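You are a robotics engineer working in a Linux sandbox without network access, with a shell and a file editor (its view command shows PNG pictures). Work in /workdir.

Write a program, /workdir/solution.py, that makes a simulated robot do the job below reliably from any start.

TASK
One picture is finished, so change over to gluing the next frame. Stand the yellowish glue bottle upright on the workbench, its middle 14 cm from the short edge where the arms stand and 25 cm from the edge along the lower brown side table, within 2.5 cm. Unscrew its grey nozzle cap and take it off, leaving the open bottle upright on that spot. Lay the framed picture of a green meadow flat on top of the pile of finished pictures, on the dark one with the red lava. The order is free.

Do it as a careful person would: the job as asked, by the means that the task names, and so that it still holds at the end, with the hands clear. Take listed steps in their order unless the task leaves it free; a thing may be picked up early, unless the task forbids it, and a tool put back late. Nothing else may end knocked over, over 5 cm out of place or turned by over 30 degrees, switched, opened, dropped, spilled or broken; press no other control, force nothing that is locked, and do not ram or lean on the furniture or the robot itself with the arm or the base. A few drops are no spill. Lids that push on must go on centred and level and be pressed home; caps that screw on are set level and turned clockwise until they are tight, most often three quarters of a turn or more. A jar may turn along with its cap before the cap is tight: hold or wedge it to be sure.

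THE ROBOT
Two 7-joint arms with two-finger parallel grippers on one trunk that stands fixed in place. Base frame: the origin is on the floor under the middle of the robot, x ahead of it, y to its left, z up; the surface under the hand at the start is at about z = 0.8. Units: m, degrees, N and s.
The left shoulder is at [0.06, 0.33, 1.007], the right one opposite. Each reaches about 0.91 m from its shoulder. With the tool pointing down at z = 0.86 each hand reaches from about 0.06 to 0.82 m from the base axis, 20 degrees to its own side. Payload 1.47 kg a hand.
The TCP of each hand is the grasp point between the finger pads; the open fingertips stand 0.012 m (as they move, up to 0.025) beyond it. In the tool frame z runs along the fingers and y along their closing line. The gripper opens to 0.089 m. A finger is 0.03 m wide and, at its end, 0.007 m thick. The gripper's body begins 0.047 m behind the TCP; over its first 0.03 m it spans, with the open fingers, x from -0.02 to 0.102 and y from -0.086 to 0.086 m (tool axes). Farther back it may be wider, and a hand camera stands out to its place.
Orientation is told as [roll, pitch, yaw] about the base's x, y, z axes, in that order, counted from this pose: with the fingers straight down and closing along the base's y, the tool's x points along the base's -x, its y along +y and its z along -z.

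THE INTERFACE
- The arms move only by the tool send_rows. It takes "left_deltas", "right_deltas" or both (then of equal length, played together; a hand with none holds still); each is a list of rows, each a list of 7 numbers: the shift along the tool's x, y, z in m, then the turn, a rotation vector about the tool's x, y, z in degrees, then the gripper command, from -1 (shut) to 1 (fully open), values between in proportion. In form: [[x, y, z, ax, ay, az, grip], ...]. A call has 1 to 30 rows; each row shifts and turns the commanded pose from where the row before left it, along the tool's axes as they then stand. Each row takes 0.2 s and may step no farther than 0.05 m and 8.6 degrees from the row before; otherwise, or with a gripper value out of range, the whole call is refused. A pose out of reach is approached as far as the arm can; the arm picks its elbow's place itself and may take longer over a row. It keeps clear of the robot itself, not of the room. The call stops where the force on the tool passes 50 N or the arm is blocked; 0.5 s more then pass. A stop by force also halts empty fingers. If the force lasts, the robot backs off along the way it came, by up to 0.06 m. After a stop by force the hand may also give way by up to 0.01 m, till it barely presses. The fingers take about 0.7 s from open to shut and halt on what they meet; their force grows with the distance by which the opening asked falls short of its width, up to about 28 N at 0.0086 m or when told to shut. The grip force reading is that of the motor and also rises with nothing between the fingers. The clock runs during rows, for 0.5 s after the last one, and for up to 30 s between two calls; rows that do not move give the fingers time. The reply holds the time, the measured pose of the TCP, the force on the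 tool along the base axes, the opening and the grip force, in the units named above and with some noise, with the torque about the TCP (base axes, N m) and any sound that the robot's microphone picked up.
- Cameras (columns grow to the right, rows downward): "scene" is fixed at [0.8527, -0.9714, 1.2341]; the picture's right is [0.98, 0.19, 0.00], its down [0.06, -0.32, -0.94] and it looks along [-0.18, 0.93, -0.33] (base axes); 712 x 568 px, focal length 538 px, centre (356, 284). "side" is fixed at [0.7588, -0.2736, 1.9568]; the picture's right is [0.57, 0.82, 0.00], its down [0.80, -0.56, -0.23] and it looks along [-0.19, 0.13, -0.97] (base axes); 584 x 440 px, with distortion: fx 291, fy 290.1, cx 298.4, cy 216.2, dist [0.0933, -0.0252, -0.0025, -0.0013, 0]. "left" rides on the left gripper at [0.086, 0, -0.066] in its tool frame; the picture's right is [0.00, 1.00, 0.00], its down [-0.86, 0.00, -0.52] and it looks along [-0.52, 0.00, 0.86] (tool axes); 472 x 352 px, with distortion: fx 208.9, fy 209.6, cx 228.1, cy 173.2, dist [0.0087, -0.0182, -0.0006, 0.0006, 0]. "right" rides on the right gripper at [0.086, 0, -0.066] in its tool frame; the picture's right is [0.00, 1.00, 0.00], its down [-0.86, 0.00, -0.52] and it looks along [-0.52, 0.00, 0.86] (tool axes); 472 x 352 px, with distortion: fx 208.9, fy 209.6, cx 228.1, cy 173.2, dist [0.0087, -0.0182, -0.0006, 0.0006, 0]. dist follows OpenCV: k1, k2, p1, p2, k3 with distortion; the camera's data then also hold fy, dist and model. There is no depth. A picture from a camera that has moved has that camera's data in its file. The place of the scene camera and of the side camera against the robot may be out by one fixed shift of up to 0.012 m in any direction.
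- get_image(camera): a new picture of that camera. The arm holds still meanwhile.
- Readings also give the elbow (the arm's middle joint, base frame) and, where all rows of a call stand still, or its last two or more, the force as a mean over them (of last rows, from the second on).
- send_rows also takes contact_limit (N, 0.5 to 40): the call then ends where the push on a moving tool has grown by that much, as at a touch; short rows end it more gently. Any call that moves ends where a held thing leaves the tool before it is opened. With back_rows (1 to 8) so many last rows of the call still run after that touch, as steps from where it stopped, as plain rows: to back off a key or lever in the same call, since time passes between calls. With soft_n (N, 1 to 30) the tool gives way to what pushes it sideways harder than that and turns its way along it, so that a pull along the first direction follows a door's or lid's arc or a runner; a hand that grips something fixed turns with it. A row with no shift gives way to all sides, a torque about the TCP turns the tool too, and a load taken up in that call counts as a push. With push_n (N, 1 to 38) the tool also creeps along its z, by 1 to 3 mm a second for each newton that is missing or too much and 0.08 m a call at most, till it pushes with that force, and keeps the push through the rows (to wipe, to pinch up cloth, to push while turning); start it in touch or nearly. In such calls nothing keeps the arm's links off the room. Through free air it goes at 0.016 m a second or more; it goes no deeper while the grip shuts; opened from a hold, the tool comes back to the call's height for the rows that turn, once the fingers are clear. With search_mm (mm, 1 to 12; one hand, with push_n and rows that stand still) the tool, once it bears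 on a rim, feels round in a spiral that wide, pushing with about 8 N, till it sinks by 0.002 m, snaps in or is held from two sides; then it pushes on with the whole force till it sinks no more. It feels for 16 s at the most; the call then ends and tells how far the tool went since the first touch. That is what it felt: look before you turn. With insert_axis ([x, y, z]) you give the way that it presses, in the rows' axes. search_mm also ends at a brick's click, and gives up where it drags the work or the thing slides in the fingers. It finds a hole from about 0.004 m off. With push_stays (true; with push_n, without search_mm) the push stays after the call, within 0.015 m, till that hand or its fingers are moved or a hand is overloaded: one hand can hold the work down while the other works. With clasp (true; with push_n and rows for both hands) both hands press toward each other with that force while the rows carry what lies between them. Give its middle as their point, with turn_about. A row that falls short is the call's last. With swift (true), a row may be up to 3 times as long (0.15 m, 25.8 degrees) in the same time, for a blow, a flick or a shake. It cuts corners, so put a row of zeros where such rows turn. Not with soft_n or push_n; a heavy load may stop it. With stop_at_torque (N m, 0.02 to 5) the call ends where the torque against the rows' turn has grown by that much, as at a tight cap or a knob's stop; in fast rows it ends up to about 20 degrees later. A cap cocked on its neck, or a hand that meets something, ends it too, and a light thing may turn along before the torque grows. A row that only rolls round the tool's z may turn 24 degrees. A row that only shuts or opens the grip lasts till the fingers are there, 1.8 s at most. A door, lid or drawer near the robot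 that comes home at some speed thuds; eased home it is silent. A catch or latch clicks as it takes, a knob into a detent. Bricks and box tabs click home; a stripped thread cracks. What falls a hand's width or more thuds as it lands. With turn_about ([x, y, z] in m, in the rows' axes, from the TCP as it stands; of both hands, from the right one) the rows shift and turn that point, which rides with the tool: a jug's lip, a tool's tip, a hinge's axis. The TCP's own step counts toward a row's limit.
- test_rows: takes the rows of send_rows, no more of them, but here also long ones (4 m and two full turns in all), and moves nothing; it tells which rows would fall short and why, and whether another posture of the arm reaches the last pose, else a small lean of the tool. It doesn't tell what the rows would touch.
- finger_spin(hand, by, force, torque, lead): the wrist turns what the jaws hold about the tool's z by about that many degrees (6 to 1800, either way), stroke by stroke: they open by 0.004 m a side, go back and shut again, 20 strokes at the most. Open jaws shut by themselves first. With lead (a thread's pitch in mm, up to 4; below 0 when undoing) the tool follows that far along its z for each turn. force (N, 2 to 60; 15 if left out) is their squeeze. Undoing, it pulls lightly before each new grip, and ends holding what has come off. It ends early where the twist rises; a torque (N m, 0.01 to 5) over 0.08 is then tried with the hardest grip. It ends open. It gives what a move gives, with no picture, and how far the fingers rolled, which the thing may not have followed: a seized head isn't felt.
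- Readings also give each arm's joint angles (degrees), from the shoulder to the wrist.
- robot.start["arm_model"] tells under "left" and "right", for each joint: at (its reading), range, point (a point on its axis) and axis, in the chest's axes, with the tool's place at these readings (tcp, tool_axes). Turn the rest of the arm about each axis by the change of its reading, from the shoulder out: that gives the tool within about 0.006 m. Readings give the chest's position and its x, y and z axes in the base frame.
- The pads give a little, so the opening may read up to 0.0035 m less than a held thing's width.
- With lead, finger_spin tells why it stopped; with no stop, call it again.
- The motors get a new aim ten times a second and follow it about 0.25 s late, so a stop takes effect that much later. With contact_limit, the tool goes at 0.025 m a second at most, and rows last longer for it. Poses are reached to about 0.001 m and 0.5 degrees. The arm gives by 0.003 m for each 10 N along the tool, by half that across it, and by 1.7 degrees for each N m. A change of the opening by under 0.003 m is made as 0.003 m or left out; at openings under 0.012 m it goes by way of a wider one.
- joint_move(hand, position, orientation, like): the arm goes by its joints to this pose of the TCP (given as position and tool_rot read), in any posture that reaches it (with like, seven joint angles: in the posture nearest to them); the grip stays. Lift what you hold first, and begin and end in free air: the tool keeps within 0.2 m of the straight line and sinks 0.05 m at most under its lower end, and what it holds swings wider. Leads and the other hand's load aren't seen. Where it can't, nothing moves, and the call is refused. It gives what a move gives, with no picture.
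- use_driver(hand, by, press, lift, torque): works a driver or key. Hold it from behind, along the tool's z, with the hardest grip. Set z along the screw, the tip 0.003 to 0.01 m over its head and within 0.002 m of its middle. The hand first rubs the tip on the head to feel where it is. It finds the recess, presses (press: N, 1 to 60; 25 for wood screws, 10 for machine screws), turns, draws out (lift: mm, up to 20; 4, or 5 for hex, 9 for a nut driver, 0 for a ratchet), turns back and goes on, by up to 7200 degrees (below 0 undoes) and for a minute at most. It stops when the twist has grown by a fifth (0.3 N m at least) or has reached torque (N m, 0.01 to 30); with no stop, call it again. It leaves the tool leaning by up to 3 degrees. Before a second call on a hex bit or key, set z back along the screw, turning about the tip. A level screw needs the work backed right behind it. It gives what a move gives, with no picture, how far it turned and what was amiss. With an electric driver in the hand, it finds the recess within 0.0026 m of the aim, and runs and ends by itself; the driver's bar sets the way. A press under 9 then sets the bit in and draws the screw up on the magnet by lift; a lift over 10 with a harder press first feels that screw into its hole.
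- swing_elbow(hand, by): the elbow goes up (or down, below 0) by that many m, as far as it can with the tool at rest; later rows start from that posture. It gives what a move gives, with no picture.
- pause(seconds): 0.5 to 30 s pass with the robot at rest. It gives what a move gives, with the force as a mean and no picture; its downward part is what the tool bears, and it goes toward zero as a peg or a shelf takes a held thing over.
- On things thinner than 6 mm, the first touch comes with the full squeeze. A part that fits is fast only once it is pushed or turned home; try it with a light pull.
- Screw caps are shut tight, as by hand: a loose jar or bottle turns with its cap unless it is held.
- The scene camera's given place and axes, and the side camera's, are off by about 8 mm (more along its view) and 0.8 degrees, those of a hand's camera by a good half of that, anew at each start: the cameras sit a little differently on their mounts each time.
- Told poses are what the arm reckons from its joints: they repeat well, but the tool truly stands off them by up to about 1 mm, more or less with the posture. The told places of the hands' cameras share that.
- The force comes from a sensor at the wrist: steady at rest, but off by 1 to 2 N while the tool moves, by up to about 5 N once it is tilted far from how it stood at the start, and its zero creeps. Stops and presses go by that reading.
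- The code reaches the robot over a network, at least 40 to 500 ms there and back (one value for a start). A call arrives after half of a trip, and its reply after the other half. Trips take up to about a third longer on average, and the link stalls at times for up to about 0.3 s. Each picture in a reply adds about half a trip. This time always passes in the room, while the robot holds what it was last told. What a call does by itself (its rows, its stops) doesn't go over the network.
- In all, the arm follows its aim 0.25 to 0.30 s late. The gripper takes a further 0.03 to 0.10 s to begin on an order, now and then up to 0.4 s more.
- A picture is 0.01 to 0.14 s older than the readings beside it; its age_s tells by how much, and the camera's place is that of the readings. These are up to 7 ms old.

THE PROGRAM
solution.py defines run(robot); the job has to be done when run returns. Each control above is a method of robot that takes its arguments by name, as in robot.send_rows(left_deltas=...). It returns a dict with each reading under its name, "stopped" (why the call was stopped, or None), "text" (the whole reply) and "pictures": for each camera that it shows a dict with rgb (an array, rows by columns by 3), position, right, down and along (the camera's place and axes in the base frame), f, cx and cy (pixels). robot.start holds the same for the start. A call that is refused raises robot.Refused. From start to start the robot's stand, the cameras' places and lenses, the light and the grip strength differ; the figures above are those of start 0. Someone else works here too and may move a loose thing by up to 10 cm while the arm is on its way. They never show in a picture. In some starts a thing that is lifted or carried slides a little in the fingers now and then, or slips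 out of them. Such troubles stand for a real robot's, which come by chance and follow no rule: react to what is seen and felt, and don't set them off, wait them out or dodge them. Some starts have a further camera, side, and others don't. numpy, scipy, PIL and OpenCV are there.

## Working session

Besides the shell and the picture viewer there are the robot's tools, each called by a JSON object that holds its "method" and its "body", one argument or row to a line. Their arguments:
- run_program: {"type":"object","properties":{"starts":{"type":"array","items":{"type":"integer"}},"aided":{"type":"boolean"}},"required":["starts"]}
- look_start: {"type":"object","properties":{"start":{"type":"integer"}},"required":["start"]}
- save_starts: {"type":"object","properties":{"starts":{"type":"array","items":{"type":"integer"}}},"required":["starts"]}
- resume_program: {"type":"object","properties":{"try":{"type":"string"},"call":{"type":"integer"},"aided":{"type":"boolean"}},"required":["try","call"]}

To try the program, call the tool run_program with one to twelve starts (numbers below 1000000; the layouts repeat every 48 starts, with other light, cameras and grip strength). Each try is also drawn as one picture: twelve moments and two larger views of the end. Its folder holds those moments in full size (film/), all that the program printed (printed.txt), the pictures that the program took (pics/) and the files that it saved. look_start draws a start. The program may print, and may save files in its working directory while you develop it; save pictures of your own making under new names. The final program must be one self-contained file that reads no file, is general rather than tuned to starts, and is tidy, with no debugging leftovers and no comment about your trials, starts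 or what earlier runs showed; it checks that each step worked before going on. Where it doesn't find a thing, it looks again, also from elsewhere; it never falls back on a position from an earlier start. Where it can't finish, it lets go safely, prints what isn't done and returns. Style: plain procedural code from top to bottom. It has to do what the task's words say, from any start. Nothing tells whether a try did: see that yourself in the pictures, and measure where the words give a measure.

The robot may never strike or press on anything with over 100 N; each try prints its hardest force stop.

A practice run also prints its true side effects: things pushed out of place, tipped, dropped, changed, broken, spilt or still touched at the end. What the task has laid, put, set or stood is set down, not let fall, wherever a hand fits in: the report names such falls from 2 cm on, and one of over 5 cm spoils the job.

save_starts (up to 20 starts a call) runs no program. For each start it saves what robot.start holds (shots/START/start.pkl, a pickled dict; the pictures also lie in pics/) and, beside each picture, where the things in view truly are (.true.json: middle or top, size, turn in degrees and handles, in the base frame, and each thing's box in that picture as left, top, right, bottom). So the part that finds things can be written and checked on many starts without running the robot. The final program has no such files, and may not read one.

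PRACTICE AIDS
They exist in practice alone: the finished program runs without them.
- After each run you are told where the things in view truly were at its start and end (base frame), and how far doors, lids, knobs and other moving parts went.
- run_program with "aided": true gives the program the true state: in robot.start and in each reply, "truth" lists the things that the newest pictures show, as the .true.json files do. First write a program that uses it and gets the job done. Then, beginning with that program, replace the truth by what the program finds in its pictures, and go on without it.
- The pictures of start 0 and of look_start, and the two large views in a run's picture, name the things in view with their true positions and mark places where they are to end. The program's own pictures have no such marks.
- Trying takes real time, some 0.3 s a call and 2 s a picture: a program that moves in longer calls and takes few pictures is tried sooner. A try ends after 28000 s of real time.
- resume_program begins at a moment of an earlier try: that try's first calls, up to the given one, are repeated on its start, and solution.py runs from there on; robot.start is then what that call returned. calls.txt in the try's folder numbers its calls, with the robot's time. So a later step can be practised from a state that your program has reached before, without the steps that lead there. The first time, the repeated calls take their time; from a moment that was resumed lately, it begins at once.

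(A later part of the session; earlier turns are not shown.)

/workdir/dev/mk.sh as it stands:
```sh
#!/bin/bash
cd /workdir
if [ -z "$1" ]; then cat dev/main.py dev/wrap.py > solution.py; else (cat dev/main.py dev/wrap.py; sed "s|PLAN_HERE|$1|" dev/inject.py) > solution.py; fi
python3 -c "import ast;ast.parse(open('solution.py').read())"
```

{"method": "run_program", "body": {
  "starts": [100,203,311,457,566,672,789,845,937,1013,1190,1277]
}}

```text
start 100: the program ran to its end; ended at 256 s after 133 calls; force stops 0; side effects: none; picture: runs/024_start100/film.png
truly, at the start (base frame, m): glue bottle middle [0.375, 0.146, 0.834], turned -26.0 degrees; workbench front top [0.39, -0.03, 0.8], turned -90.0 degrees; framed meadow picture middle [0.68, 0.19, 0.877], turned -90.0 degrees; framed volcano picture middle [0.828, -0.202, 0.877], turned -86.0 degrees; nozzle cap middle [0.415, 0.229, 0.834], turned -26.0 degrees; empty picture frame middle [0.338, 0.144, 0.811], turned -92.0 degrees; staple gun middle [0.376, -0.366, 0.811], turned -73.0 degrees; staple gun lever middle [0.332, -0.368, 0.811], turned to -0.0 degrees (shut 0.0, open 26.0); staple magazine middle [0.412, -0.386, 0.811], slid to 0.0003 (shut 0.0, open 0.09); board offcut middle [0.443, -0.383, 0.801], turned -90.0 degrees; magazine catch middle [0.406, -0.429, 0.811], turned to -0.0 degrees (shut 0.0, open 28.0); pine test block middle [0.68, 0.19, 0.817], turned -90.0 degrees
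truly, at the end (base frame, m): glue bottle middle [0.349, -0.168, 0.866], turned 168.0 degrees; workbench front top [0.39, -0.03, 0.8], turned -90.0 degrees; framed meadow picture middle [0.829, -0.201, 0.899], turned -86.0 degrees; framed volcano picture middle [0.829, -0.202, 0.877], turned -86.0 degrees; magazine catch middle [0.406, -0.429, 0.811], turned to -0.0 degrees (shut 0.0, open 28.0); packing tape roll middle [0.361, -0.538, 0.799], turned -90.0 degrees; staple magazine middle [0.412, -0.386, 0.811], slid to 0.0003 (shut 0.0, open 0.09); staple gun lever middle [0.332, -0.368, 0.811], turned to -0.0 degrees (shut 0.0, open 26.0); staple gun middle [0.376, -0.366, 0.811], turned -73.0 degrees; board offcut middle [0.369, -0.493, 0.776], turned -90.0 degrees; staple box middle [0.513, -0.518, 0.789], turned 179.0 degrees
truly, parts that move: staple gun lever turns from 0 (shut) to 26 (open) degrees: -0 at the start, -0 to -0 on the way, -0 at the end; staple magazine slides from 0 (shut) to 90 (open) mm: 0.3 at the start, 0.3 to 0.3 on the way, 0.3 at the end; magazine catch turns from 0 (shut) to 28 (open) degrees: -0 at the start, -0 to -0 on the way, -0 at the end
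Done: the meadow picture lies on the pile and the open bottle stands on its spot.

start 203: the program ran to its end; ended at 294 s after 141 calls; force stops 0; side effects: none; picture: runs/024_start203/film.png
truly, at the start (base frame, m): glue bottle middle [0.425, 0.146, 0.834], turned -26.0 degrees; workbench front top [0.44, -0.03, 0.8], turned -90.0 degrees; framed meadow picture middle [0.73, 0.19, 0.877], turned -90.0 degrees; framed volcano picture middle [0.878, -0.202, 0.877], turned -86.0 degrees; nozzle cap middle [0.465, 0.229, 0.834], turned -26.0 degrees; empty picture frame middle [0.388, 0.144, 0.811], turned -92.0 degrees; staple gun middle [0.426, -0.366, 0.811], turned -73.0 degrees; staple gun lever middle [0.382, -0.368, 0.811], turned to -0.0 degrees (shut 0.0, open 26.0); pine test block middle [0.73, 0.19, 0.817], turned -90.0 degrees; staple magazine middle [0.462, -0.386, 0.811], slid to 0.0003 (shut 0.0, open 0.09); board offcut middle [0.493, -0.383, 0.801], turned -90.0 degrees; magazine catch middle [0.456, -0.429, 0.811], turned to -0.0 degrees (shut 0.0, open 28.0)
truly, at the end (base frame, m): glue bottle middle [0.399, -0.171, 0.866], turned 169.0 degrees; workbench front top [0.44, -0.03, 0.8], turned -90.0 degrees; framed meadow picture middle [0.885, -0.204, 0.899], turned -86.0 degrees; framed volcano picture middle [0.884, -0.201, 0.877], turned -86.0 degrees; magazine catch middle [0.456, -0.429, 0.811], turned to -0.0 degrees (shut 0.0, open 28.0); packing tape roll middle [0.411, -0.538, 0.799], turned -90.0 degrees; staple gun lever middle [0.382, -0.368, 0.811], turned to -0.0 degrees (shut 0.0, open 26.0); staple magazine middle [0.462, -0.386, 0.811], slid to 0.0003 (shut 0.0, open 0.09); staple gun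 middle [0.426, -0.366, 0.811], turned -73.0 degrees; board offcut middle [0.419, -0.493, 0.776], turned -90.0 degrees; board offcut middle [0.493, -0.383, 0.801], turned -90.0 degrees; moulding chip middle [0.458, -0.525, 0.777], turned -90.0 degrees
truly, parts that move: staple gun lever turns from 0 (shut) to 26 (open) degrees: -0 at the start, -0 to -0 on the way, -0 at the end; staple magazine slides from 0 (shut) to 90 (open) mm: 0.3 at the start, 0.3 to 0.3 on the way, 0.3 at the end; magazine catch turns from 0 (shut) to 28 (open) degrees: -0 at the start, -0 to -0 on the way, -0 at the end
Done: the meadow picture lies on the pile and the open bottle stands on its spot.

start 311: the program ran to its end; ended at 265 s after 124 calls; force stops 0; side effects: none; picture: runs/024_start311/film.png
truly, at the start (base frame, m): glue bottle middle [0.375, 0.146, 0.834], turned -26.0 degrees; workbench front top [0.39, -0.03, 0.8], turned -90.0 degrees; framed meadow picture middle [0.68, 0.19, 0.877], turned -90.0 degrees; framed volcano picture middle [0.828, -0.201, 0.877], turned -86.0 degrees; nozzle cap middle [0.414, 0.229, 0.834], turned -26.0 degrees; empty picture frame middle [0.337, 0.144, 0.811], turned -92.0 degrees; staple gun middle [0.376, -0.366, 0.811], turned -73.0 degrees; staple gun lever middle [0.332, -0.368, 0.811], turned to -0.0 degrees (shut 0.0, open 26.0); staple magazine middle [0.412, -0.386, 0.811], slid to 0.0003 (shut 0.0, open 0.09); board offcut middle [0.443, -0.383, 0.801], turned -90.0 degrees; magazine catch middle [0.406, -0.429, 0.811], turned to -0.0 degrees (shut 0.0, open 28.0)
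truly, at the end (base frame, m): glue bottle middle [0.349, -0.168, 0.866], turned 168.0 degrees; workbench front top [0.39, -0.03, 0.8], turned -90.0 degrees; framed meadow picture middle [0.828, -0.198, 0.899], turned -86.0 degrees; framed volcano picture middle [0.828, -0.202, 0.877], turned -86.0 degrees; magazine catch middle [0.406, -0.429, 0.811], turned to -0.0 degrees (shut 0.0, open 28.0); packing tape roll middle [0.361, -0.538, 0.799], turned -90.0 degrees; staple magazine middle [0.412, -0.386, 0.811], slid to 0.0003 (shut 0.0, open 0.09); staple gun lever middle [0.332, -0.368, 0.811], turned to -0.0 degrees (shut 0.0, open 26.0); staple gun middle [0.376, -0.366, 0.811], turned -73.0 degrees; board offcut middle [0.369, -0.493, 0.776], turned -90.0 degrees; staple box middle [0.513, -0.518, 0.789], turned 179.0 degrees
truly, parts that move: staple gun lever turns from 0 (shut) to 26 (open) degrees: -0 at the start, -0 to -0 on the way, -0 at the end; staple magazine slides from 0 (shut) to 90 (open) mm: 0.3 at the start, 0.3 to 0.3 on the way, 0.3 at the end; magazine catch turns from 0 (shut) to 28 (open) degrees: -0 at the start, -0 to -0 on the way, -0 at the end
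Done: the meadow picture lies on the pile and the open bottle stands on its spot.

start 457: the program ran to its end; ended at 231 s after 124 calls; force stops 0; side effects: none; picture: runs/024_start457/film.png
truly, at the start (base frame, m): glue bottle middle [0.375, 0.146, 0.834], turned -26.0 degrees; workbench front top [0.39, -0.03, 0.8], turned -90.0 degrees; framed meadow picture middle [0.68, 0.19, 0.877], turned -90.0 degrees; framed volcano picture middle [0.828, -0.202, 0.877], turned -86.0 degrees; nozzle cap middle [0.415, 0.229, 0.834], turned -26.0 degrees; empty picture frame middle [0.338, 0.144, 0.811], turned -92.0 degrees; staple gun middle [0.376, -0.366, 0.811], turned -73.0 degrees; staple gun lever middle [0.332, -0.368, 0.811], turned to -0.0 degrees (shut 0.0, open 26.0); staple magazine middle [0.412, -0.386, 0.811], slid to 0.0003 (shut 0.0, open 0.09); board offcut middle [0.443, -0.383, 0.801], turned -90.0 degrees; magazine catch middle [0.406, -0.429, 0.811], turned to -0.0 degrees (shut 0.0, open 28.0)
truly, at the end (base frame, m): glue bottle middle [0.347, -0.17, 0.866], turned 167.0 degrees; workbench front top [0.39, -0.03, 0.8], turned -90.0 degrees; framed meadow picture middle [0.829, -0.202, 0.899], turned -86.0 degrees; framed volcano picture middle [0.828, -0.202, 0.877], turned -86.0 degrees; magazine catch middle [0.406, -0.429, 0.811], turned to -0.0 degrees (shut 0.0, open 28.0); packing tape roll middle [0.361, -0.538, 0.799], turned -90.0 degrees; staple magazine middle [0.412, -0.386, 0.811], slid to 0.0003 (shut 0.0, open 0.09); staple gun lever middle [0.332, -0.368, 0.811], turned to -0.0 degrees (shut 0.0, open 26.0); staple gun middle [0.376, -0.366, 0.811], turned -73.0 degrees; board offcut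 middle [0.369, -0.493, 0.776], turned -90.0 degrees; staple box middle [0.513, -0.518, 0.789], turned 179.0 degrees
truly, parts that move: staple gun lever turns from 0 (shut) to 26 (open) degrees: -0 at the start, -0 to -0 on the way, -0 at the end; staple magazine slides from 0 (shut) to 90 (open) mm: 0.3 at the start, 0.3 to 0.3 on the way, 0.3 at the end; magazine catch turns from 0 (shut) to 28 (open) degrees: -0 at the start, -0 to -0 on the way, -0 at the end
Done: the meadow picture lies on the pile and the open bottle stands on its spot.

start 566: the program ran to its end; ended at 293 s after 137 calls; force stops 0; side effects: none; picture: runs/024_start566/film.png
truly, at the start (base frame, m): glue bottle middle [0.425, 0.146, 0.834], turned -26.0 degrees; workbench front top [0.44, -0.03, 0.8], turned -90.0 degrees; framed meadow picture middle [0.73, 0.19, 0.877], turned -90.0 degrees; framed volcano picture middle [0.878, -0.202, 0.877], turned -86.0 degrees; nozzle cap middle [0.465, 0.229, 0.834], turned -26.0 degrees; empty picture frame middle [0.388, 0.144, 0.811], turned -92.0 degrees; staple gun middle [0.426, -0.366, 0.811], turned -73.0 degrees; staple gun lever middle [0.382, -0.368, 0.811], turned to -0.0 degrees (shut 0.0, open 26.0); staple magazine middle [0.462, -0.386, 0.811], slid to 0.0003 (shut 0.0, open 0.09); board offcut middle [0.493, -0.383, 0.801], turned -90.0 degrees; magazine catch middle [0.456, -0.429, 0.811], turned to -0.0 degrees (shut 0.0, open 28.0)
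truly, at the end (base frame, m): glue bottle middle [0.399, -0.168, 0.866], turned 168.0 degrees; workbench front top [0.44, -0.03, 0.8], turned -90.0 degrees; framed meadow picture middle [0.878, -0.2, 0.899], turned -86.0 degrees; framed volcano picture middle [0.878, -0.202, 0.877], turned -86.0 degrees; magazine catch middle [0.456, -0.429, 0.811], turned to -0.0 degrees (shut 0.0, open 28.0); packing tape roll middle [0.411, -0.538, 0.799], turned -90.0 degrees; staple gun lever middle [0.382, -0.368, 0.811], turned to -0.0 degrees (shut 0.0, open 26.0); staple magazine middle [0.462, -0.386, 0.811], slid to 0.0003 (shut 0.0, open 0.09); staple gun middle [0.426, -0.366, 0.811], turned -73.0 degrees; board offcut middle [0.419, -0.493, 0.776], turned -90.0 degrees; board offcut middle [0.493, -0.383, 0.801], turned -90.0 degrees; moulding chip middle [0.458, -0.525, 0.777], turned -90.0 degrees
truly, parts that move: staple gun lever turns from 0 (shut) to 26 (open) degrees: -0 at the start, -0 to -0 on the way, -0 at the end; staple magazine slides from 0 (shut) to 90 (open) mm: 0.3 at the start, 0.3 to 0.3 on the way, 0.3 at the end; magazine catch turns from 0 (shut) to 28 (open) degrees: -0 at the start, -0 to -0 on the way, -0 at the end
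Done: the meadow picture lies on the pile and the open bottle stands on its spot.

start 672: the program ran to its end; ended at 272 s after 133 calls; force stops 0; side effects: none; picture: runs/024_start672/film.png
truly, at the start (base frame, m): glue bottle middle [0.475, 0.146, 0.834], turned -26.0 degrees; workbench front top [0.49, -0.03, 0.8], turned -90.0 degrees; framed meadow picture middle [0.78, 0.19, 0.877], turned -90.0 degrees; framed volcano picture middle [0.928, -0.201, 0.877], turned -86.0 degrees; nozzle cap middle [0.514, 0.229, 0.834], turned -26.0 degrees; empty picture frame middle [0.437, 0.144, 0.811], turned -92.0 degrees; staple gun middle [0.476, -0.366, 0.811], turned -73.0 degrees; staple gun lever middle [0.432, -0.368, 0.811], turned to -0.0 degrees (shut 0.0, open 26.0); staple magazine middle [0.512, -0.386, 0.811], slid to 0.0003 (shut 0.0, open 0.09); board offcut middle [0.543, -0.383, 0.801], turned -90.0 degrees; magazine catch middle [0.506, -0.429, 0.811], turned to -0.0 degrees (shut 0.0, open 28.0)
truly, at the end (base frame, m): glue bottle middle [0.448, -0.169, 0.866], turned 169.0 degrees; workbench front top [0.49, -0.03, 0.8], turned -90.0 degrees; framed meadow picture middle [0.929, -0.201, 0.899], turned -86.0 degrees; framed volcano picture middle [0.928, -0.202, 0.877], turned -86.0 degrees; packing tape roll middle [0.461, -0.538, 0.799], turned -90.0 degrees; staple gun lever middle [0.432, -0.368, 0.811], turned to -0.0 degrees (shut 0.0, open 26.0); magazine catch middle [0.506, -0.429, 0.811], turned to -0.0 degrees (shut 0.0, open 28.0); staple magazine middle [0.512, -0.386, 0.811], slid to 0.0003 (shut 0.0, open 0.09); staple gun middle [0.476, -0.366, 0.811], turned -73.0 degrees; board offcut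 middle [0.469, -0.493, 0.776], turned -90.0 degrees
truly, parts that move: staple gun lever turns from 0 (shut) to 26 (open) degrees: -0 at the start, -0 to -0 on the way, -0 at the end; staple magazine slides from 0 (shut) to 90 (open) mm: 0.3 at the start, 0.3 to 0.3 on the way, 0.3 at the end; magazine catch turns from 0 (shut) to 28 (open) degrees: -0 at the start, -0 to -0 on the way, -0 at the end
Done: the meadow picture lies on the pile and the open bottle stands on its spot.

start 789: the program ran to its end; ended at 268 s after 124 calls; force stops 0; side effects: none; picture: runs/024_start789/film.png
truly, at the start (base frame, m): glue bottle middle [0.375, 0.146, 0.834], turned -26.0 degrees; workbench front top [0.39, -0.03, 0.8], turned -90.0 degrees; framed meadow picture middle [0.68, 0.19, 0.877], turned -90.0 degrees; framed volcano picture middle [0.828, -0.202, 0.877], turned -86.0 degrees; nozzle cap middle [0.415, 0.229, 0.834], turned -26.0 degrees; empty picture frame middle [0.338, 0.144, 0.811], turned -92.0 degrees; staple gun middle [0.376, -0.366, 0.811], turned -73.0 degrees; staple gun lever middle [0.332, -0.368, 0.811], turned to -0.0 degrees (shut 0.0, open 26.0); staple magazine middle [0.412, -0.386, 0.811], slid to 0.0003 (shut 0.0, open 0.09); board offcut middle [0.443, -0.383, 0.801], turned -90.0 degrees; magazine catch middle [0.406, -0.429, 0.811], turned to -0.0 degrees (shut 0.0, open 28.0)
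truly, at the end (base frame, m): glue bottle middle [0.35, -0.171, 0.866], turned 169.0 degrees; workbench front top [0.39, -0.03, 0.8], turned -90.0 degrees; framed meadow picture middle [0.828, -0.201, 0.899], turned -86.0 degrees; framed volcano picture middle [0.829, -0.202, 0.877], turned -86.0 degrees; magazine catch middle [0.406, -0.429, 0.811], turned to -0.0 degrees (shut 0.0, open 28.0); packing tape roll middle [0.361, -0.538, 0.799], turned -90.0 degrees; staple magazine middle [0.412, -0.386, 0.811], slid to 0.0003 (shut 0.0, open 0.09); staple gun lever middle [0.332, -0.368, 0.811], turned to -0.0 degrees (shut 0.0, open 26.0); staple gun middle [0.376, -0.366, 0.811], turned -73.0 degrees; board offcut middle [0.443, -0.383, 0.801], turned -90.0 degrees; board offcut middle [0.369, -0.493, 0.776], turned -90.0 degrees; moulding chip middle [0.408, -0.525, 0.777], turned -90.0 degrees; staple box middle [0.513, -0.518, 0.789], turned 179.0 degrees
truly, parts that move: staple gun lever turns from 0 (shut) to 26 (open) degrees: -0 at the start, -0 to -0 on the way, -0 at the end; staple magazine slides from 0 (shut) to 90 (open) mm: 0.3 at the start, 0.3 to 0.3 on the way, 0.3 at the end; magazine catch turns from 0 (shut) to 28 (open) degrees: -0 at the start, -0 to -0 on the way, -0 at the end
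Done: the meadow picture lies on the pile and the open bottle stands on its spot.

start 845: the program ran to its end; ended at 267 s after 124 calls; force stops 0; side effects: none; picture: runs/024_start845/film.png
truly, at the start (base frame, m): glue bottle middle [0.425, 0.146, 0.834], turned -26.0 degrees; workbench front top [0.44, -0.03, 0.8], turned -90.0 degrees; framed meadow picture middle [0.73, 0.19, 0.877], turned -90.0 degrees; framed volcano picture middle [0.878, -0.202, 0.877], turned -86.0 degrees; nozzle cap middle [0.465, 0.229, 0.834], turned -26.0 degrees; empty picture frame middle [0.388, 0.144, 0.811], turned -92.0 degrees; staple gun middle [0.426, -0.366, 0.811], turned -73.0 degrees; staple gun lever middle [0.382, -0.368, 0.811], turned to -0.0 degrees (shut 0.0, open 26.0); staple magazine middle [0.462, -0.386, 0.811], slid to 0.0003 (shut 0.0, open 0.09)
truly, at the end (base frame, m): glue bottle middle [0.397, -0.169, 0.866], turned 168.0 degrees; workbench front top [0.44, -0.03, 0.8], turned -90.0 degrees; framed meadow picture middle [0.878, -0.203, 0.899], turned -86.0 degrees; framed volcano picture middle [0.878, -0.202, 0.877], turned -86.0 degrees; magazine catch middle [0.456, -0.429, 0.811], turned to -0.0 degrees (shut 0.0, open 28.0); packing tape roll middle [0.411, -0.538, 0.799], turned -90.0 degrees; staple gun lever middle [0.382, -0.368, 0.811], turned to -0.0 degrees (shut 0.0, open 26.0); staple magazine middle [0.462, -0.386, 0.811], slid to 0.0003 (shut 0.0, open 0.09); staple gun middle [0.426, -0.366, 0.811], turned -73.0 degrees; board offcut middle [0.419, -0.493, 0.776], turned -90.0 degrees; moulding chip middle [0.458, -0.525, 0.777], turned -90.0 degrees; staple box middle [0.563, -0.518, 0.789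], turned 179.0 degrees
truly, parts that move: staple gun lever turns from 0 (shut) to 26 (open) degrees: -0 at the start, -0 to -0 on the way, -0 at the end; staple magazine slides from 0 (shut) to 90 (open) mm: 0.3 at the start, 0.3 to 0.3 on the way, 0.3 at the end; magazine catch turns from 0 (shut) to 28 (open) degrees: -0 at the start, -0 to -0 on the way, -0 at the end
Done: the meadow picture lies on the pile and the open bottle stands on its spot.

start 937: the program ran to its end; ended at 295 s after 128 calls; force stops 0; side effects: none; picture: runs/024_start937/film.png
truly, at the start (base frame, m): glue bottle middle [0.375, 0.146, 0.834], turned -26.0 degrees; workbench front top [0.39, -0.03, 0.8], turned -90.0 degrees; framed meadow picture middle [0.68, 0.19, 0.877], turned -90.0 degrees; framed volcano picture middle [0.828, -0.202, 0.877], turned -86.0 degrees; nozzle cap middle [0.415, 0.229, 0.834], turned -26.0 degrees; empty picture frame middle [0.338, 0.144, 0.811], turned -92.0 degrees; staple gun middle [0.376, -0.366, 0.811], turned -73.0 degrees; staple gun lever middle [0.332, -0.368, 0.811], turned to -0.0 degrees (shut 0.0, open 26.0); staple magazine middle [0.412, -0.386, 0.811], slid to 0.0003 (shut 0.0, open 0.09); board offcut middle [0.443, -0.383, 0.801], turned -90.0 degrees; magazine catch middle [0.406, -0.429, 0.811], turned to -0.0 degrees (shut 0.0, open 28.0)
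truly, at the end (base frame, m): glue bottle middle [0.349, -0.17, 0.866], turned 168.0 degrees; workbench front top [0.39, -0.03, 0.8], turned -90.0 degrees; framed meadow picture middle [0.829, -0.203, 0.899], turned -86.0 degrees; framed volcano picture middle [0.828, -0.202, 0.877], turned -86.0 degrees; magazine catch middle [0.406, -0.429, 0.811], turned to -0.0 degrees (shut 0.0, open 28.0); packing tape roll middle [0.361, -0.538, 0.799], turned -90.0 degrees; staple magazine middle [0.412, -0.386, 0.811], slid to 0.0003 (shut 0.0, open 0.09); staple gun lever middle [0.332, -0.368, 0.811], turned to -0.0 degrees (shut 0.0, open 26.0); staple gun middle [0.376, -0.366, 0.811], turned -73.0 degrees; board offcut middle [0.443, -0.383, 0.801], turned -90.0 degrees; board offcut middle [0.369, -0.493, 0.776], turned -90.0 degrees; moulding chip middle [0.408, -0.525, 0.777], turned -90.0 degrees; staple box middle [0.513, -0.518, 0.789], turned 179.0 degrees
truly, parts that move: staple gun lever turns from 0 (shut) to 26 (open) degrees: -0 at the start, -0 to -0 on the way, -0 at the end; staple magazine slides from 0 (shut) to 90 (open) mm: 0.3 at the start, 0.3 to 0.3 on the way, 0.3 at the end; magazine catch turns from 0 (shut) to 28 (open) degrees: -0 at the start, -0 to -0 on the way, -0 at the end
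Done: the meadow picture lies on the pile and the open bottle stands on its spot.

start 1013: the program ran to its end; ended at 278 s after 124 calls; force stops 0; side effects: none; picture: runs/024_start1013/film.png
truly, at the start (base frame, m): glue bottle middle [0.425, 0.146, 0.834], turned -26.0 degrees; workbench front top [0.44, -0.03, 0.8], turned -90.0 degrees; framed meadow picture middle [0.73, 0.19, 0.877], turned -90.0 degrees; framed volcano picture middle [0.878, -0.202, 0.877], turned -86.0 degrees; nozzle cap middle [0.465, 0.229, 0.834], turned -26.0 degrees; empty picture frame middle [0.388, 0.144, 0.811], turned -92.0 degrees; staple gun middle [0.426, -0.366, 0.811], turned -73.0 degrees; staple gun lever middle [0.382, -0.368, 0.811], turned to -0.0 degrees (shut 0.0, open 26.0); staple magazine middle [0.462, -0.386, 0.811], slid to 0.0003 (shut 0.0, open 0.09); board offcut middle [0.493, -0.383, 0.801], turned -90.0 degrees; magazine catch middle [0.456, -0.429, 0.811], turned to -0.0 degrees (shut 0.0, open 28.0)
truly, at the end (base frame, m): glue bottle middle [0.398, -0.168, 0.866], turned 168.0 degrees; workbench front top [0.44, -0.03, 0.8], turned -90.0 degrees; framed meadow picture middle [0.879, -0.202, 0.899], turned -86.0 degrees; framed volcano picture middle [0.879, -0.202, 0.877], turned -86.0 degrees; magazine catch middle [0.456, -0.429, 0.811], turned to -0.0 degrees (shut 0.0, open 28.0); packing tape roll middle [0.411, -0.538, 0.799], turned -90.0 degrees; staple gun lever middle [0.382, -0.368, 0.811], turned to -0.0 degrees (shut 0.0, open 26.0); staple magazine middle [0.462, -0.386, 0.811], slid to 0.0003 (shut 0.0, open 0.09); staple gun middle [0.426, -0.366, 0.811], turned -73.0 degrees; board offcut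 middle [0.419, -0.493, 0.776], turned -90.0 degrees; board offcut middle [0.493, -0.383, 0.801], turned -90.0 degrees; moulding chip middle [0.458, -0.525, 0.777], turned -90.0 degrees
truly, parts that move: staple gun lever turns from 0 (shut) to 26 (open) degrees: -0 at the start, -0 to -0 on the way, -0 at the end; staple magazine slides from 0 (shut) to 90 (open) mm: 0.3 at the start, 0.3 to 0.3 on the way, 0.3 at the end; magazine catch turns from 0 (shut) to 28 (open) degrees: -0 at the start, -0 to -0 on the way, -0 at the end
Done: the meadow picture lies on the pile and the open bottle stands on its spot.

start 1190: the program ran to its end; ended at 247 s after 124 calls; force stops 0; side effects: none; picture: runs/024_start1190/film.png
truly, at the start (base frame, m): glue bottle middle [0.425, 0.146, 0.834], turned -26.0 degrees; workbench front top [0.44, -0.03, 0.8], turned -90.0 degrees; framed meadow picture middle [0.73, 0.19, 0.877], turned -90.0 degrees; framed volcano picture middle [0.878, -0.202, 0.877], turned -86.0 degrees; nozzle cap middle [0.465, 0.229, 0.834], turned -26.0 degrees; empty picture frame middle [0.388, 0.144, 0.811], turned -92.0 degrees; staple gun middle [0.426, -0.366, 0.811], turned -73.0 degrees; staple gun lever middle [0.382, -0.368, 0.811], turned to -0.0 degrees (shut 0.0, open 26.0); staple magazine middle [0.462, -0.386, 0.811], slid to 0.0003 (shut 0.0, open 0.09); pine test block middle [0.73, 0.19, 0.817], turned -90.0 degrees; board offcut middle [0.493, -0.383, 0.801], turned -90.0 degrees
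truly, at the end (base frame, m): glue bottle middle [0.396, -0.169, 0.866], turned 168.0 degrees; workbench front top [0.44, -0.03, 0.8], turned -90.0 degrees; framed meadow picture middle [0.878, -0.202, 0.899], turned -86.0 degrees; framed volcano picture middle [0.878, -0.202, 0.877], turned -86.0 degrees; magazine catch middle [0.456, -0.429, 0.811], turned to -0.0 degrees (shut 0.0, open 28.0); packing tape roll middle [0.411, -0.538, 0.799], turned -90.0 degrees; staple gun lever middle [0.382, -0.368, 0.811], turned to -0.0 degrees (shut 0.0, open 26.0); staple magazine middle [0.462, -0.386, 0.811], slid to 0.0003 (shut 0.0, open 0.09); staple gun middle [0.426, -0.366, 0.811], turned -73.0 degrees; board offcut middle [0.419, -0.493, 0.776], turned -90.0 degrees; board offcut middle [0.493, -0.383, 0.801], turned -90.0 degrees; moulding chip middle [0.458, -0.525, 0.777], turned -90.0 degrees
truly, parts that move: staple gun lever turns from 0 (shut) to 26 (open) degrees: -0 at the start, -0 to -0 on the way, -0 at the end; staple magazine slides from 0 (shut) to 90 (open) mm: 0.3 at the start, 0.3 to 0.3 on the way, 0.3 at the end; magazine catch turns from 0 (shut) to 28 (open) degrees: -0 at the start, -0 to -0 on the way, -0 at the end
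Done: the meadow picture lies on the pile and the open bottle stands on its spot.

start 1277: the program ran to its end; ended at 256 s after 123 calls; force stops 0; side effects: none; picture: runs/024_start1277/film.png
truly, at the start (base frame, m): glue bottle middle [0.425, 0.146, 0.834], turned -26.0 degrees; workbench front top [0.44, -0.03, 0.8], turned -90.0 degrees; framed meadow picture middle [0.73, 0.19, 0.877], turned -90.0 degrees; framed volcano picture middle [0.878, -0.202, 0.877], turned -86.0 degrees; nozzle cap middle [0.465, 0.229, 0.834], turned -26.0 degrees; empty picture frame middle [0.388, 0.144, 0.811], turned -92.0 degrees; staple gun middle [0.426, -0.366, 0.811], turned -73.0 degrees; staple gun lever middle [0.382, -0.368, 0.811], turned to -0.0 degrees (shut 0.0, open 26.0); staple magazine middle [0.462, -0.386, 0.811], slid to 0.0003 (shut 0.0, open 0.09); board offcut middle [0.493, -0.383, 0.801], turned -90.0 degrees; magazine catch middle [0.456, -0.429, 0.811], turned to -0.0 degrees (shut 0.0, open 28.0)
truly, at the end (base frame, m): glue bottle middle [0.398, -0.169, 0.866], turned 167.0 degrees; workbench front top [0.44, -0.03, 0.8], turned -90.0 degrees; framed meadow picture middle [0.877, -0.202, 0.899], turned -86.0 degrees; framed volcano picture middle [0.878, -0.202, 0.877], turned -86.0 degrees; magazine catch middle [0.456, -0.429, 0.811], turned to -0.0 degrees (shut 0.0, open 28.0); packing tape roll middle [0.411, -0.538, 0.799], turned -90.0 degrees; staple gun lever middle [0.382, -0.368, 0.811], turned to -0.0 degrees (shut 0.0, open 26.0); staple magazine middle [0.462, -0.386, 0.811], slid to 0.0003 (shut 0.0, open 0.09); staple gun middle [0.426, -0.366, 0.811], turned -73.0 degrees; board offcut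 middle [0.419, -0.493, 0.776], turned -90.0 degrees; board offcut middle [0.493, -0.383, 0.801], turned -90.0 degrees; moulding chip middle [0.458, -0.525, 0.777], turned -90.0 degrees
truly, parts that move: staple gun lever turns from 0 (shut) to 26 (open) degrees: -0 at the start, -0 to -0 on the way, -0 at the end; staple magazine slides from 0 (shut) to 90 (open) mm: 0.3 at the start, 0.3 to 0.3 on the way, 0.3 at the end; magazine catch turns from 0 (shut) to 28 (open) degrees: -0 at the start, -0 to -0 on the way, -0 at the end
Done: the meadow picture lies on the pile and the open bottle stands on its spot.
```

View /workdir/runs/024_start100/film.png

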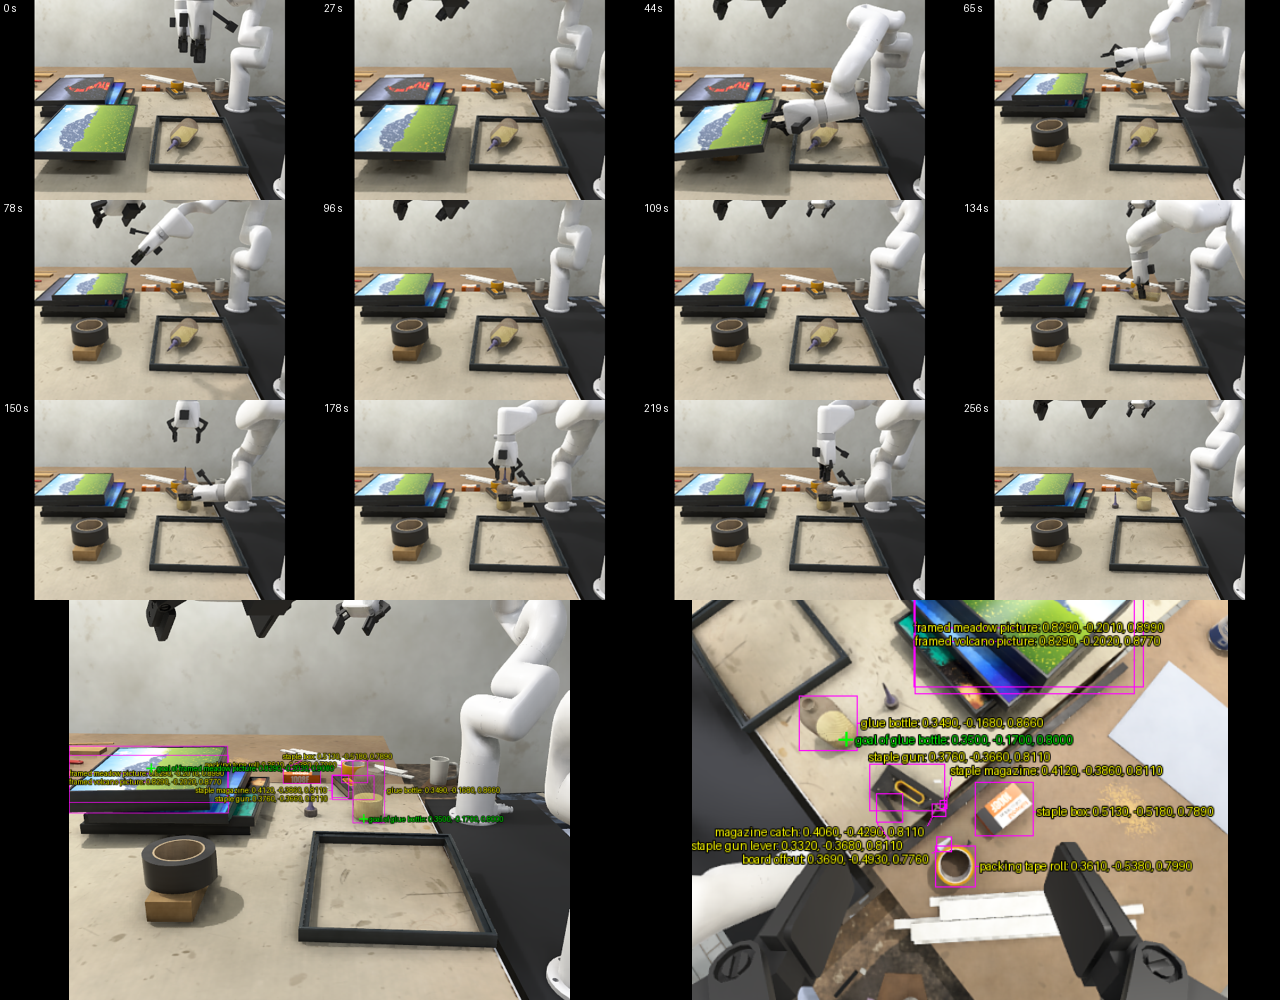

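```bash
cd /workdir && ls runs/024_start100 runs/024_start100/film runs/024_start100/pics | head -90; cat dev/mont.py
```

```text
runs/024_start100:
calls.txt
film
film.png
pics
printed.txt
solution.py

runs/024_start100/film:
00_0s.png
01_27s.png
02_44s.png
03_65s.png
04_78s.png
05_96s.png
06_109s.png
07_134s.png
08_150s.png
09_178s.png
10_219s.png
11_256s.png

runs/024_start100/pics:
000_left.json
000_left.png
000_right.json
000_right.png
000_scene.json
000_scene.png
000_side.json
000_side.png
002_right.json
002_right.png
005_right.json
005_right.png
007_right.json
007_right.png
009_left.json
009_left.png
012_left.json
012_left.png
014_left.json
014_left.png
016_right.json
016_right.png
020_left.json
020_left.png
023_left.json
023_left.png
041_right.json
041_right.png
042_left.json
042_left.png
045_left.json
045_left.png
047_left.json
047_left.png
060_right.json
060_right.png
063_left.json
063_left.png
065_left.json
065_left.png
068_left.json
068_left.png
073_right.json
073_right.png
075_right.json
075_right.png
078_left.json
078_left.png
080_left.json
080_left.png
082_left.json
082_left.png
094_right.json
094_right.png
096_right.json
096_right.png
098_right.json
098_right.png
106_right.json
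106_right.png
109_right.json
109_right.png
111_right.json
111_right.png
158_right.json
158_right.png
160_right.json
import sys,cv2,numpy as np
def mont(files,cols,out,scale=1.0):
    ims=[cv2.imread(f) for f in files]
    ims=[cv2.resize(i,None,fx=scale,fy=scale,interpolation=cv2.INTER_AREA if scale<1 else cv2.INTER_CUBIC) for i in ims]
    h=max(i.shape[0] for i in ims); w=max(i.shape[1] for i in ims)
    rows=(len(ims)+cols-1)//cols
    M=np.zeros((rows*h,cols*w,3),np.uint8)
    for k,i in enumerate(ims):
        M[k//cols*h:k//cols*h+i.shape[0],k%cols*w:k%cols*w+i.shape[1]]=i
    cv2.imwrite(out,M)
if __name__=='__main__':
    mont(sys.argv[4:],int(sys.argv[2]),sys.argv[1],float(sys.argv[3]))
```

```bash
cd /workdir && cat > dev/ends.py <<'EOF'
import sys,glob,cv2,numpy as np
ims=[]
for d in sorted(glob.glob(f"runs/{sys.argv[1]}_start*"), key=lambda d:int(d.split('start')[1])):
    f=sorted(glob.glob(d+"/pics/*_right.png"))[-1]
    im=cv2.imread(f)[0:200,40:300]
    im=cv2.resize(im,None,fx=1.5,fy=1.5,interpolation=cv2.INTER_CUBIC)
    cv2.putText(im,d.split('start')[1],(5,290),0,0.8,(0,0,255),2)
    ims.append(im)
while len(ims)%4: ims.append(0*ims[0])
cv2.imwrite("dev/ends.png",np.vstack([np.hstack(ims[i:i+4]) for i in range(0,len(ims),4)]))
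EOF
python3 dev/ends.py 024; for d in runs/024_*; do echo $d $(grep -ci "thud" $d/calls.txt) ; done; head -5 runs/024_start203/calls.txt | cut -c1-300
```

```text
runs/024_start100 0
runs/024_start1013 0
runs/024_start1190 0
runs/024_start1277 0
runs/024_start203 0
runs/024_start311 0
runs/024_start457 0
runs/024_start566 0
runs/024_start672 0
runs/024_start789 0
runs/024_start845 0
runs/024_start937 0
1 3.7 s joint_move
2 3.8 s get_image
3 6.2 s joint_move
4 6.3 s get_image
5 8.0 s joint_move
```

View /workdir/dev/ends.png

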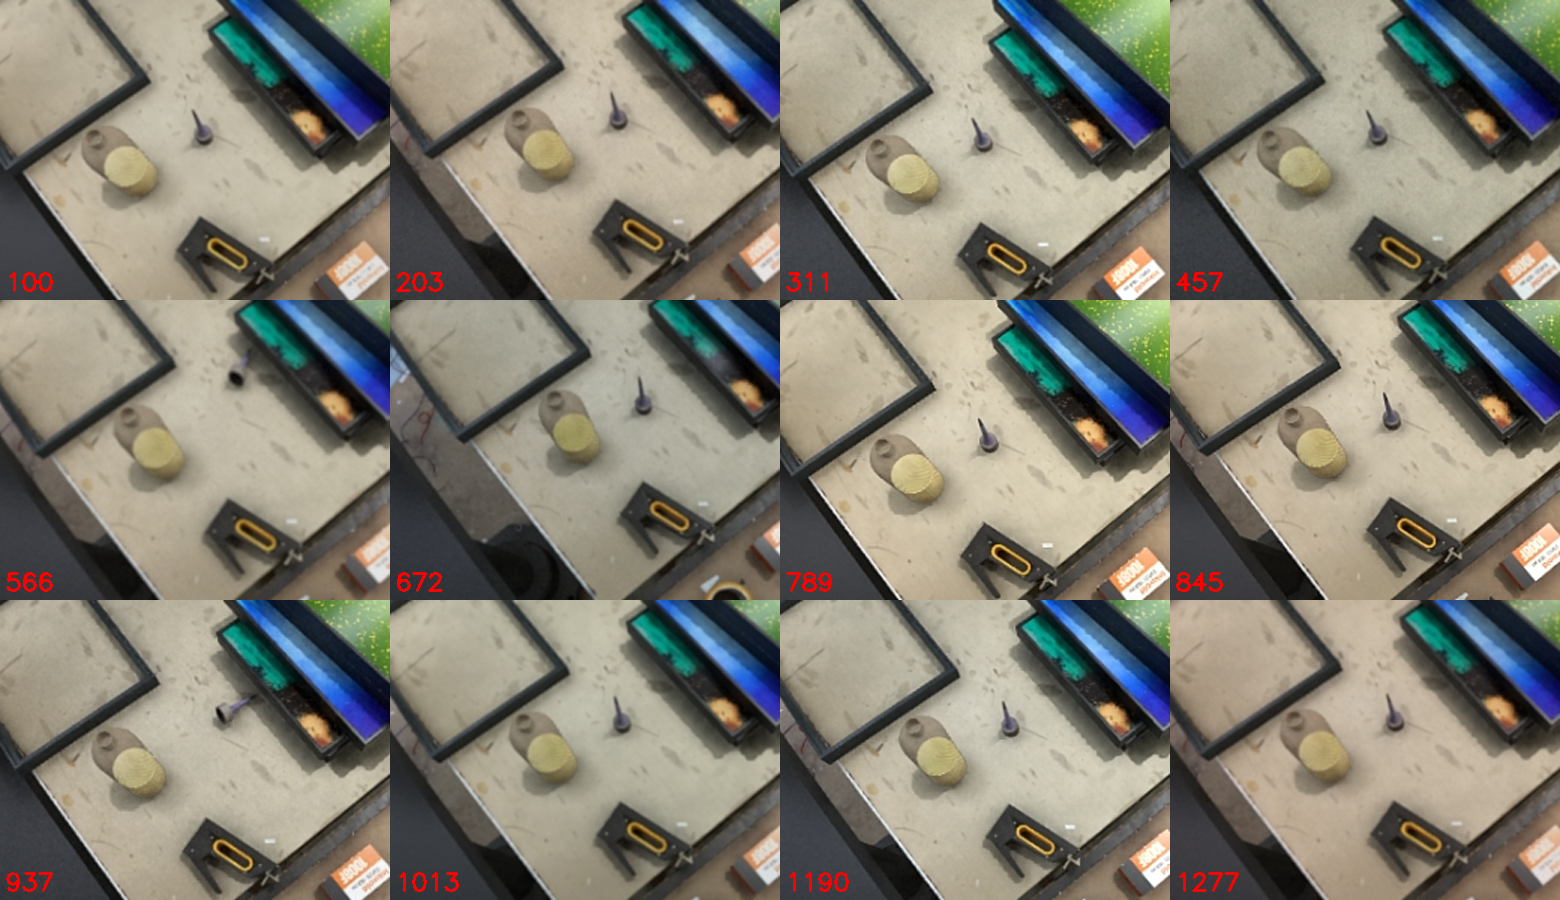

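```bash
cd /workdir && cp solution.py dev/final_v1.py && dev/mk.sh && tail -30 runs/024_start566/calls.txt | cut -c1-200
```

```text
108 216.6 s send_rows
109 218.9 s send_rows
110 220.0 s send_rows
111 221.7 s send_rows
112 222.8 s send_rows
113 247.2 s finger_spin
114 248.3 s send_rows
115 250.6 s send_rows
116 252.4 s send_rows
117 255.3 s send_rows
118 256.6 s send_rows
119 258.5 s send_rows
120 259.6 s send_rows
121 262.4 s joint_move
122 262.8 s get_image
123 264.7 s send_rows
124 265.1 s get_image
125 266.9 s send_rows
126 267.3 s get_image
127 269.2 s send_rows
128 274.0 s joint_move
129 275.7 s send_rows
130 276.8 s send_rows
131 278.7 s send_rows
132 281.0 s send_rows
133 286.3 s joint_move
134 288.9 s joint_move
135 289.3 s get_image
136 292.1 s joint_move
137 292.5 s get_image
```

{"method": "run_program", "body": {
  "starts": [566,937,203],
  "aided": true
}}

```text
start 566: the program ran to its end; ended at 292 s after 133 calls; force stops 0; side effects: none; picture: runs/025_start566/film.png
truly, at the start (base frame, m): glue bottle middle [0.425, 0.146, 0.834], turned -26.0 degrees; workbench front top [0.44, -0.03, 0.8], turned -90.0 degrees; framed meadow picture middle [0.73, 0.19, 0.877], turned -90.0 degrees; framed volcano picture middle [0.878, -0.202, 0.877], turned -86.0 degrees; nozzle cap middle [0.465, 0.229, 0.834], turned -26.0 degrees; empty picture frame middle [0.388, 0.144, 0.811], turned -92.0 degrees; staple gun middle [0.426, -0.366, 0.811], turned -73.0 degrees; staple gun lever middle [0.382, -0.368, 0.811], turned to -0.0 degrees (shut 0.0, open 26.0); staple magazine middle [0.462, -0.386, 0.811], slid to 0.0003 (shut 0.0, open 0.09); board offcut middle [0.493, -0.383, 0.801], turned -90.0 degrees; magazine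 catch middle [0.456, -0.429, 0.811], turned to -0.0 degrees (shut 0.0, open 28.0)
truly, at the end (base frame, m): glue bottle middle [0.399, -0.169, 0.866], turned 169.0 degrees; workbench front top [0.44, -0.03, 0.8], turned -90.0 degrees; framed meadow picture middle [0.877, -0.203, 0.899], turned -86.0 degrees; framed volcano picture middle [0.878, -0.202, 0.877], turned -86.0 degrees; magazine catch middle [0.456, -0.429, 0.811], turned to -0.0 degrees (shut 0.0, open 28.0); packing tape roll middle [0.411, -0.538, 0.799], turned -90.0 degrees; staple gun lever middle [0.382, -0.368, 0.811], turned to -0.0 degrees (shut 0.0, open 26.0); staple magazine middle [0.462, -0.386, 0.811], slid to 0.0003 (shut 0.0, open 0.09); staple gun middle [0.426, -0.366, 0.811], turned -73.0 degrees; board offcut middle [0.419, -0.493, 0.776], turned -90.0 degrees; board offcut middle [0.493, -0.383, 0.801], turned -90.0 degrees; moulding chip middle [0.458, -0.525, 0.777], turned -90.0 degrees
truly, parts that move: staple gun lever turns from 0 (shut) to 26 (open) degrees: -0 at the start, -0 to -0 on the way, -0 at the end; staple magazine slides from 0 (shut) to 90 (open) mm: 0.3 at the start, 0.3 to 0.3 on the way, 0.3 at the end; magazine catch turns from 0 (shut) to 28 (open) degrees: -0 at the start, -0 to -0 on the way, -0 at the end
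Done: the meadow picture lies on the pile and the open bottle stands on its spot.

start 937: the program ran to its end; ended at 296 s after 124 calls; force stops 0; side effects: none; picture: runs/025_start937/film.png
truly, at the start (base frame, m): glue bottle middle [0.375, 0.146, 0.834], turned -26.0 degrees; workbench front top [0.39, -0.03, 0.8], turned -90.0 degrees; framed meadow picture middle [0.68, 0.19, 0.877], turned -90.0 degrees; framed volcano picture middle [0.828, -0.202, 0.877], turned -86.0 degrees; nozzle cap middle [0.415, 0.229, 0.834], turned -26.0 degrees; empty picture frame middle [0.338, 0.144, 0.811], turned -92.0 degrees; staple gun middle [0.376, -0.366, 0.811], turned -73.0 degrees; staple gun lever middle [0.332, -0.368, 0.811], turned to -0.0 degrees (shut 0.0, open 26.0); staple magazine middle [0.412, -0.386, 0.811], slid to 0.0003 (shut 0.0, open 0.09); board offcut middle [0.443, -0.383, 0.801], turned -90.0 degrees; magazine catch middle [0.406, -0.429, 0.811], turned to -0.0 degrees (shut 0.0, open 28.0)
truly, at the end (base frame, m): glue bottle middle [0.349, -0.17, 0.866], turned 167.0 degrees; workbench front top [0.39, -0.03, 0.8], turned -90.0 degrees; framed meadow picture middle [0.829, -0.203, 0.899], turned -86.0 degrees; framed volcano picture middle [0.828, -0.202, 0.877], turned -86.0 degrees; magazine catch middle [0.406, -0.429, 0.811], turned to -0.0 degrees (shut 0.0, open 28.0); packing tape roll middle [0.361, -0.538, 0.799], turned -90.0 degrees; staple magazine middle [0.412, -0.386, 0.811], slid to 0.0003 (shut 0.0, open 0.09); staple gun lever middle [0.332, -0.368, 0.811], turned to -0.0 degrees (shut 0.0, open 26.0); staple gun middle [0.376, -0.366, 0.811], turned -73.0 degrees; board offcut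 middle [0.443, -0.383, 0.801], turned -90.0 degrees; board offcut middle [0.369, -0.493, 0.776], turned -90.0 degrees; moulding chip middle [0.408, -0.525, 0.777], turned -90.0 degrees; staple box middle [0.513, -0.518, 0.789], turned 179.0 degrees
truly, parts that move: staple gun lever turns from 0 (shut) to 26 (open) degrees: -0 at the start, -0 to -0 on the way, -0 at the end; staple magazine slides from 0 (shut) to 90 (open) mm: 0.3 at the start, 0.3 to 0.3 on the way, 0.3 at the end; magazine catch turns from 0 (shut) to 28 (open) degrees: -0 at the start, -0 to -0 on the way, -0 at the end
Done: the meadow picture lies on the pile and the open bottle stands on its spot.

start 203: the program ran to its end; ended at 281 s after 144 calls; force stops 0; side effects: none; picture: runs/025_start203/film.png
truly, at the start (base frame, m): glue bottle middle [0.425, 0.146, 0.834], turned -26.0 degrees; workbench front top [0.44, -0.03, 0.8], turned -90.0 degrees; framed meadow picture middle [0.73, 0.19, 0.877], turned -90.0 degrees; framed volcano picture middle [0.878, -0.202, 0.877], turned -86.0 degrees; nozzle cap middle [0.465, 0.229, 0.834], turned -26.0 degrees; empty picture frame middle [0.388, 0.144, 0.811], turned -92.0 degrees; staple gun middle [0.426, -0.366, 0.811], turned -73.0 degrees; staple gun lever middle [0.382, -0.368, 0.811], turned to -0.0 degrees (shut 0.0, open 26.0); pine test block middle [0.73, 0.19, 0.817], turned -90.0 degrees; staple magazine middle [0.462, -0.386, 0.811], slid to 0.0003 (shut 0.0, open 0.09); board offcut middle [0.493, -0.383, 0.801], turned -90.0 degrees; magazine catch middle [0.456, -0.429, 0.811], turned to -0.0 degrees (shut 0.0, open 28.0)
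truly, at the end (base frame, m): glue bottle middle [0.399, -0.169, 0.866], turned -177.0 degrees; workbench front top [0.44, -0.03, 0.8], turned -90.0 degrees; framed meadow picture middle [0.879, -0.202, 0.899], turned -86.0 degrees; framed volcano picture middle [0.879, -0.202, 0.877], turned -86.0 degrees; magazine catch middle [0.456, -0.429, 0.811], turned to -0.0 degrees (shut 0.0, open 28.0); packing tape roll middle [0.411, -0.538, 0.799], turned -90.0 degrees; staple gun lever middle [0.382, -0.368, 0.811], turned to -0.0 degrees (shut 0.0, open 26.0); staple magazine middle [0.462, -0.386, 0.811], slid to 0.0003 (shut 0.0, open 0.09); staple gun middle [0.426, -0.366, 0.811], turned -73.0 degrees; board offcut middle [0.419, -0.493, 0.776], turned -90.0 degrees; board offcut middle [0.493, -0.383, 0.801], turned -90.0 degrees; moulding chip middle [0.458, -0.525, 0.777], turned -90.0 degrees
truly, parts that move: staple gun lever turns from 0 (shut) to 26 (open) degrees: -0 at the start, -0 to -0 on the way, -0 at the end; staple magazine slides from 0 (shut) to 90 (open) mm: 0.3 at the start, 0.3 to 0.3 on the way, 0.3 at the end; magazine catch turns from 0 (shut) to 28 (open) degrees: -0 at the start, -0 to -0 on the way, -0 at the end
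Done: the meadow picture lies on the pile and the open bottle stands on its spot.
```

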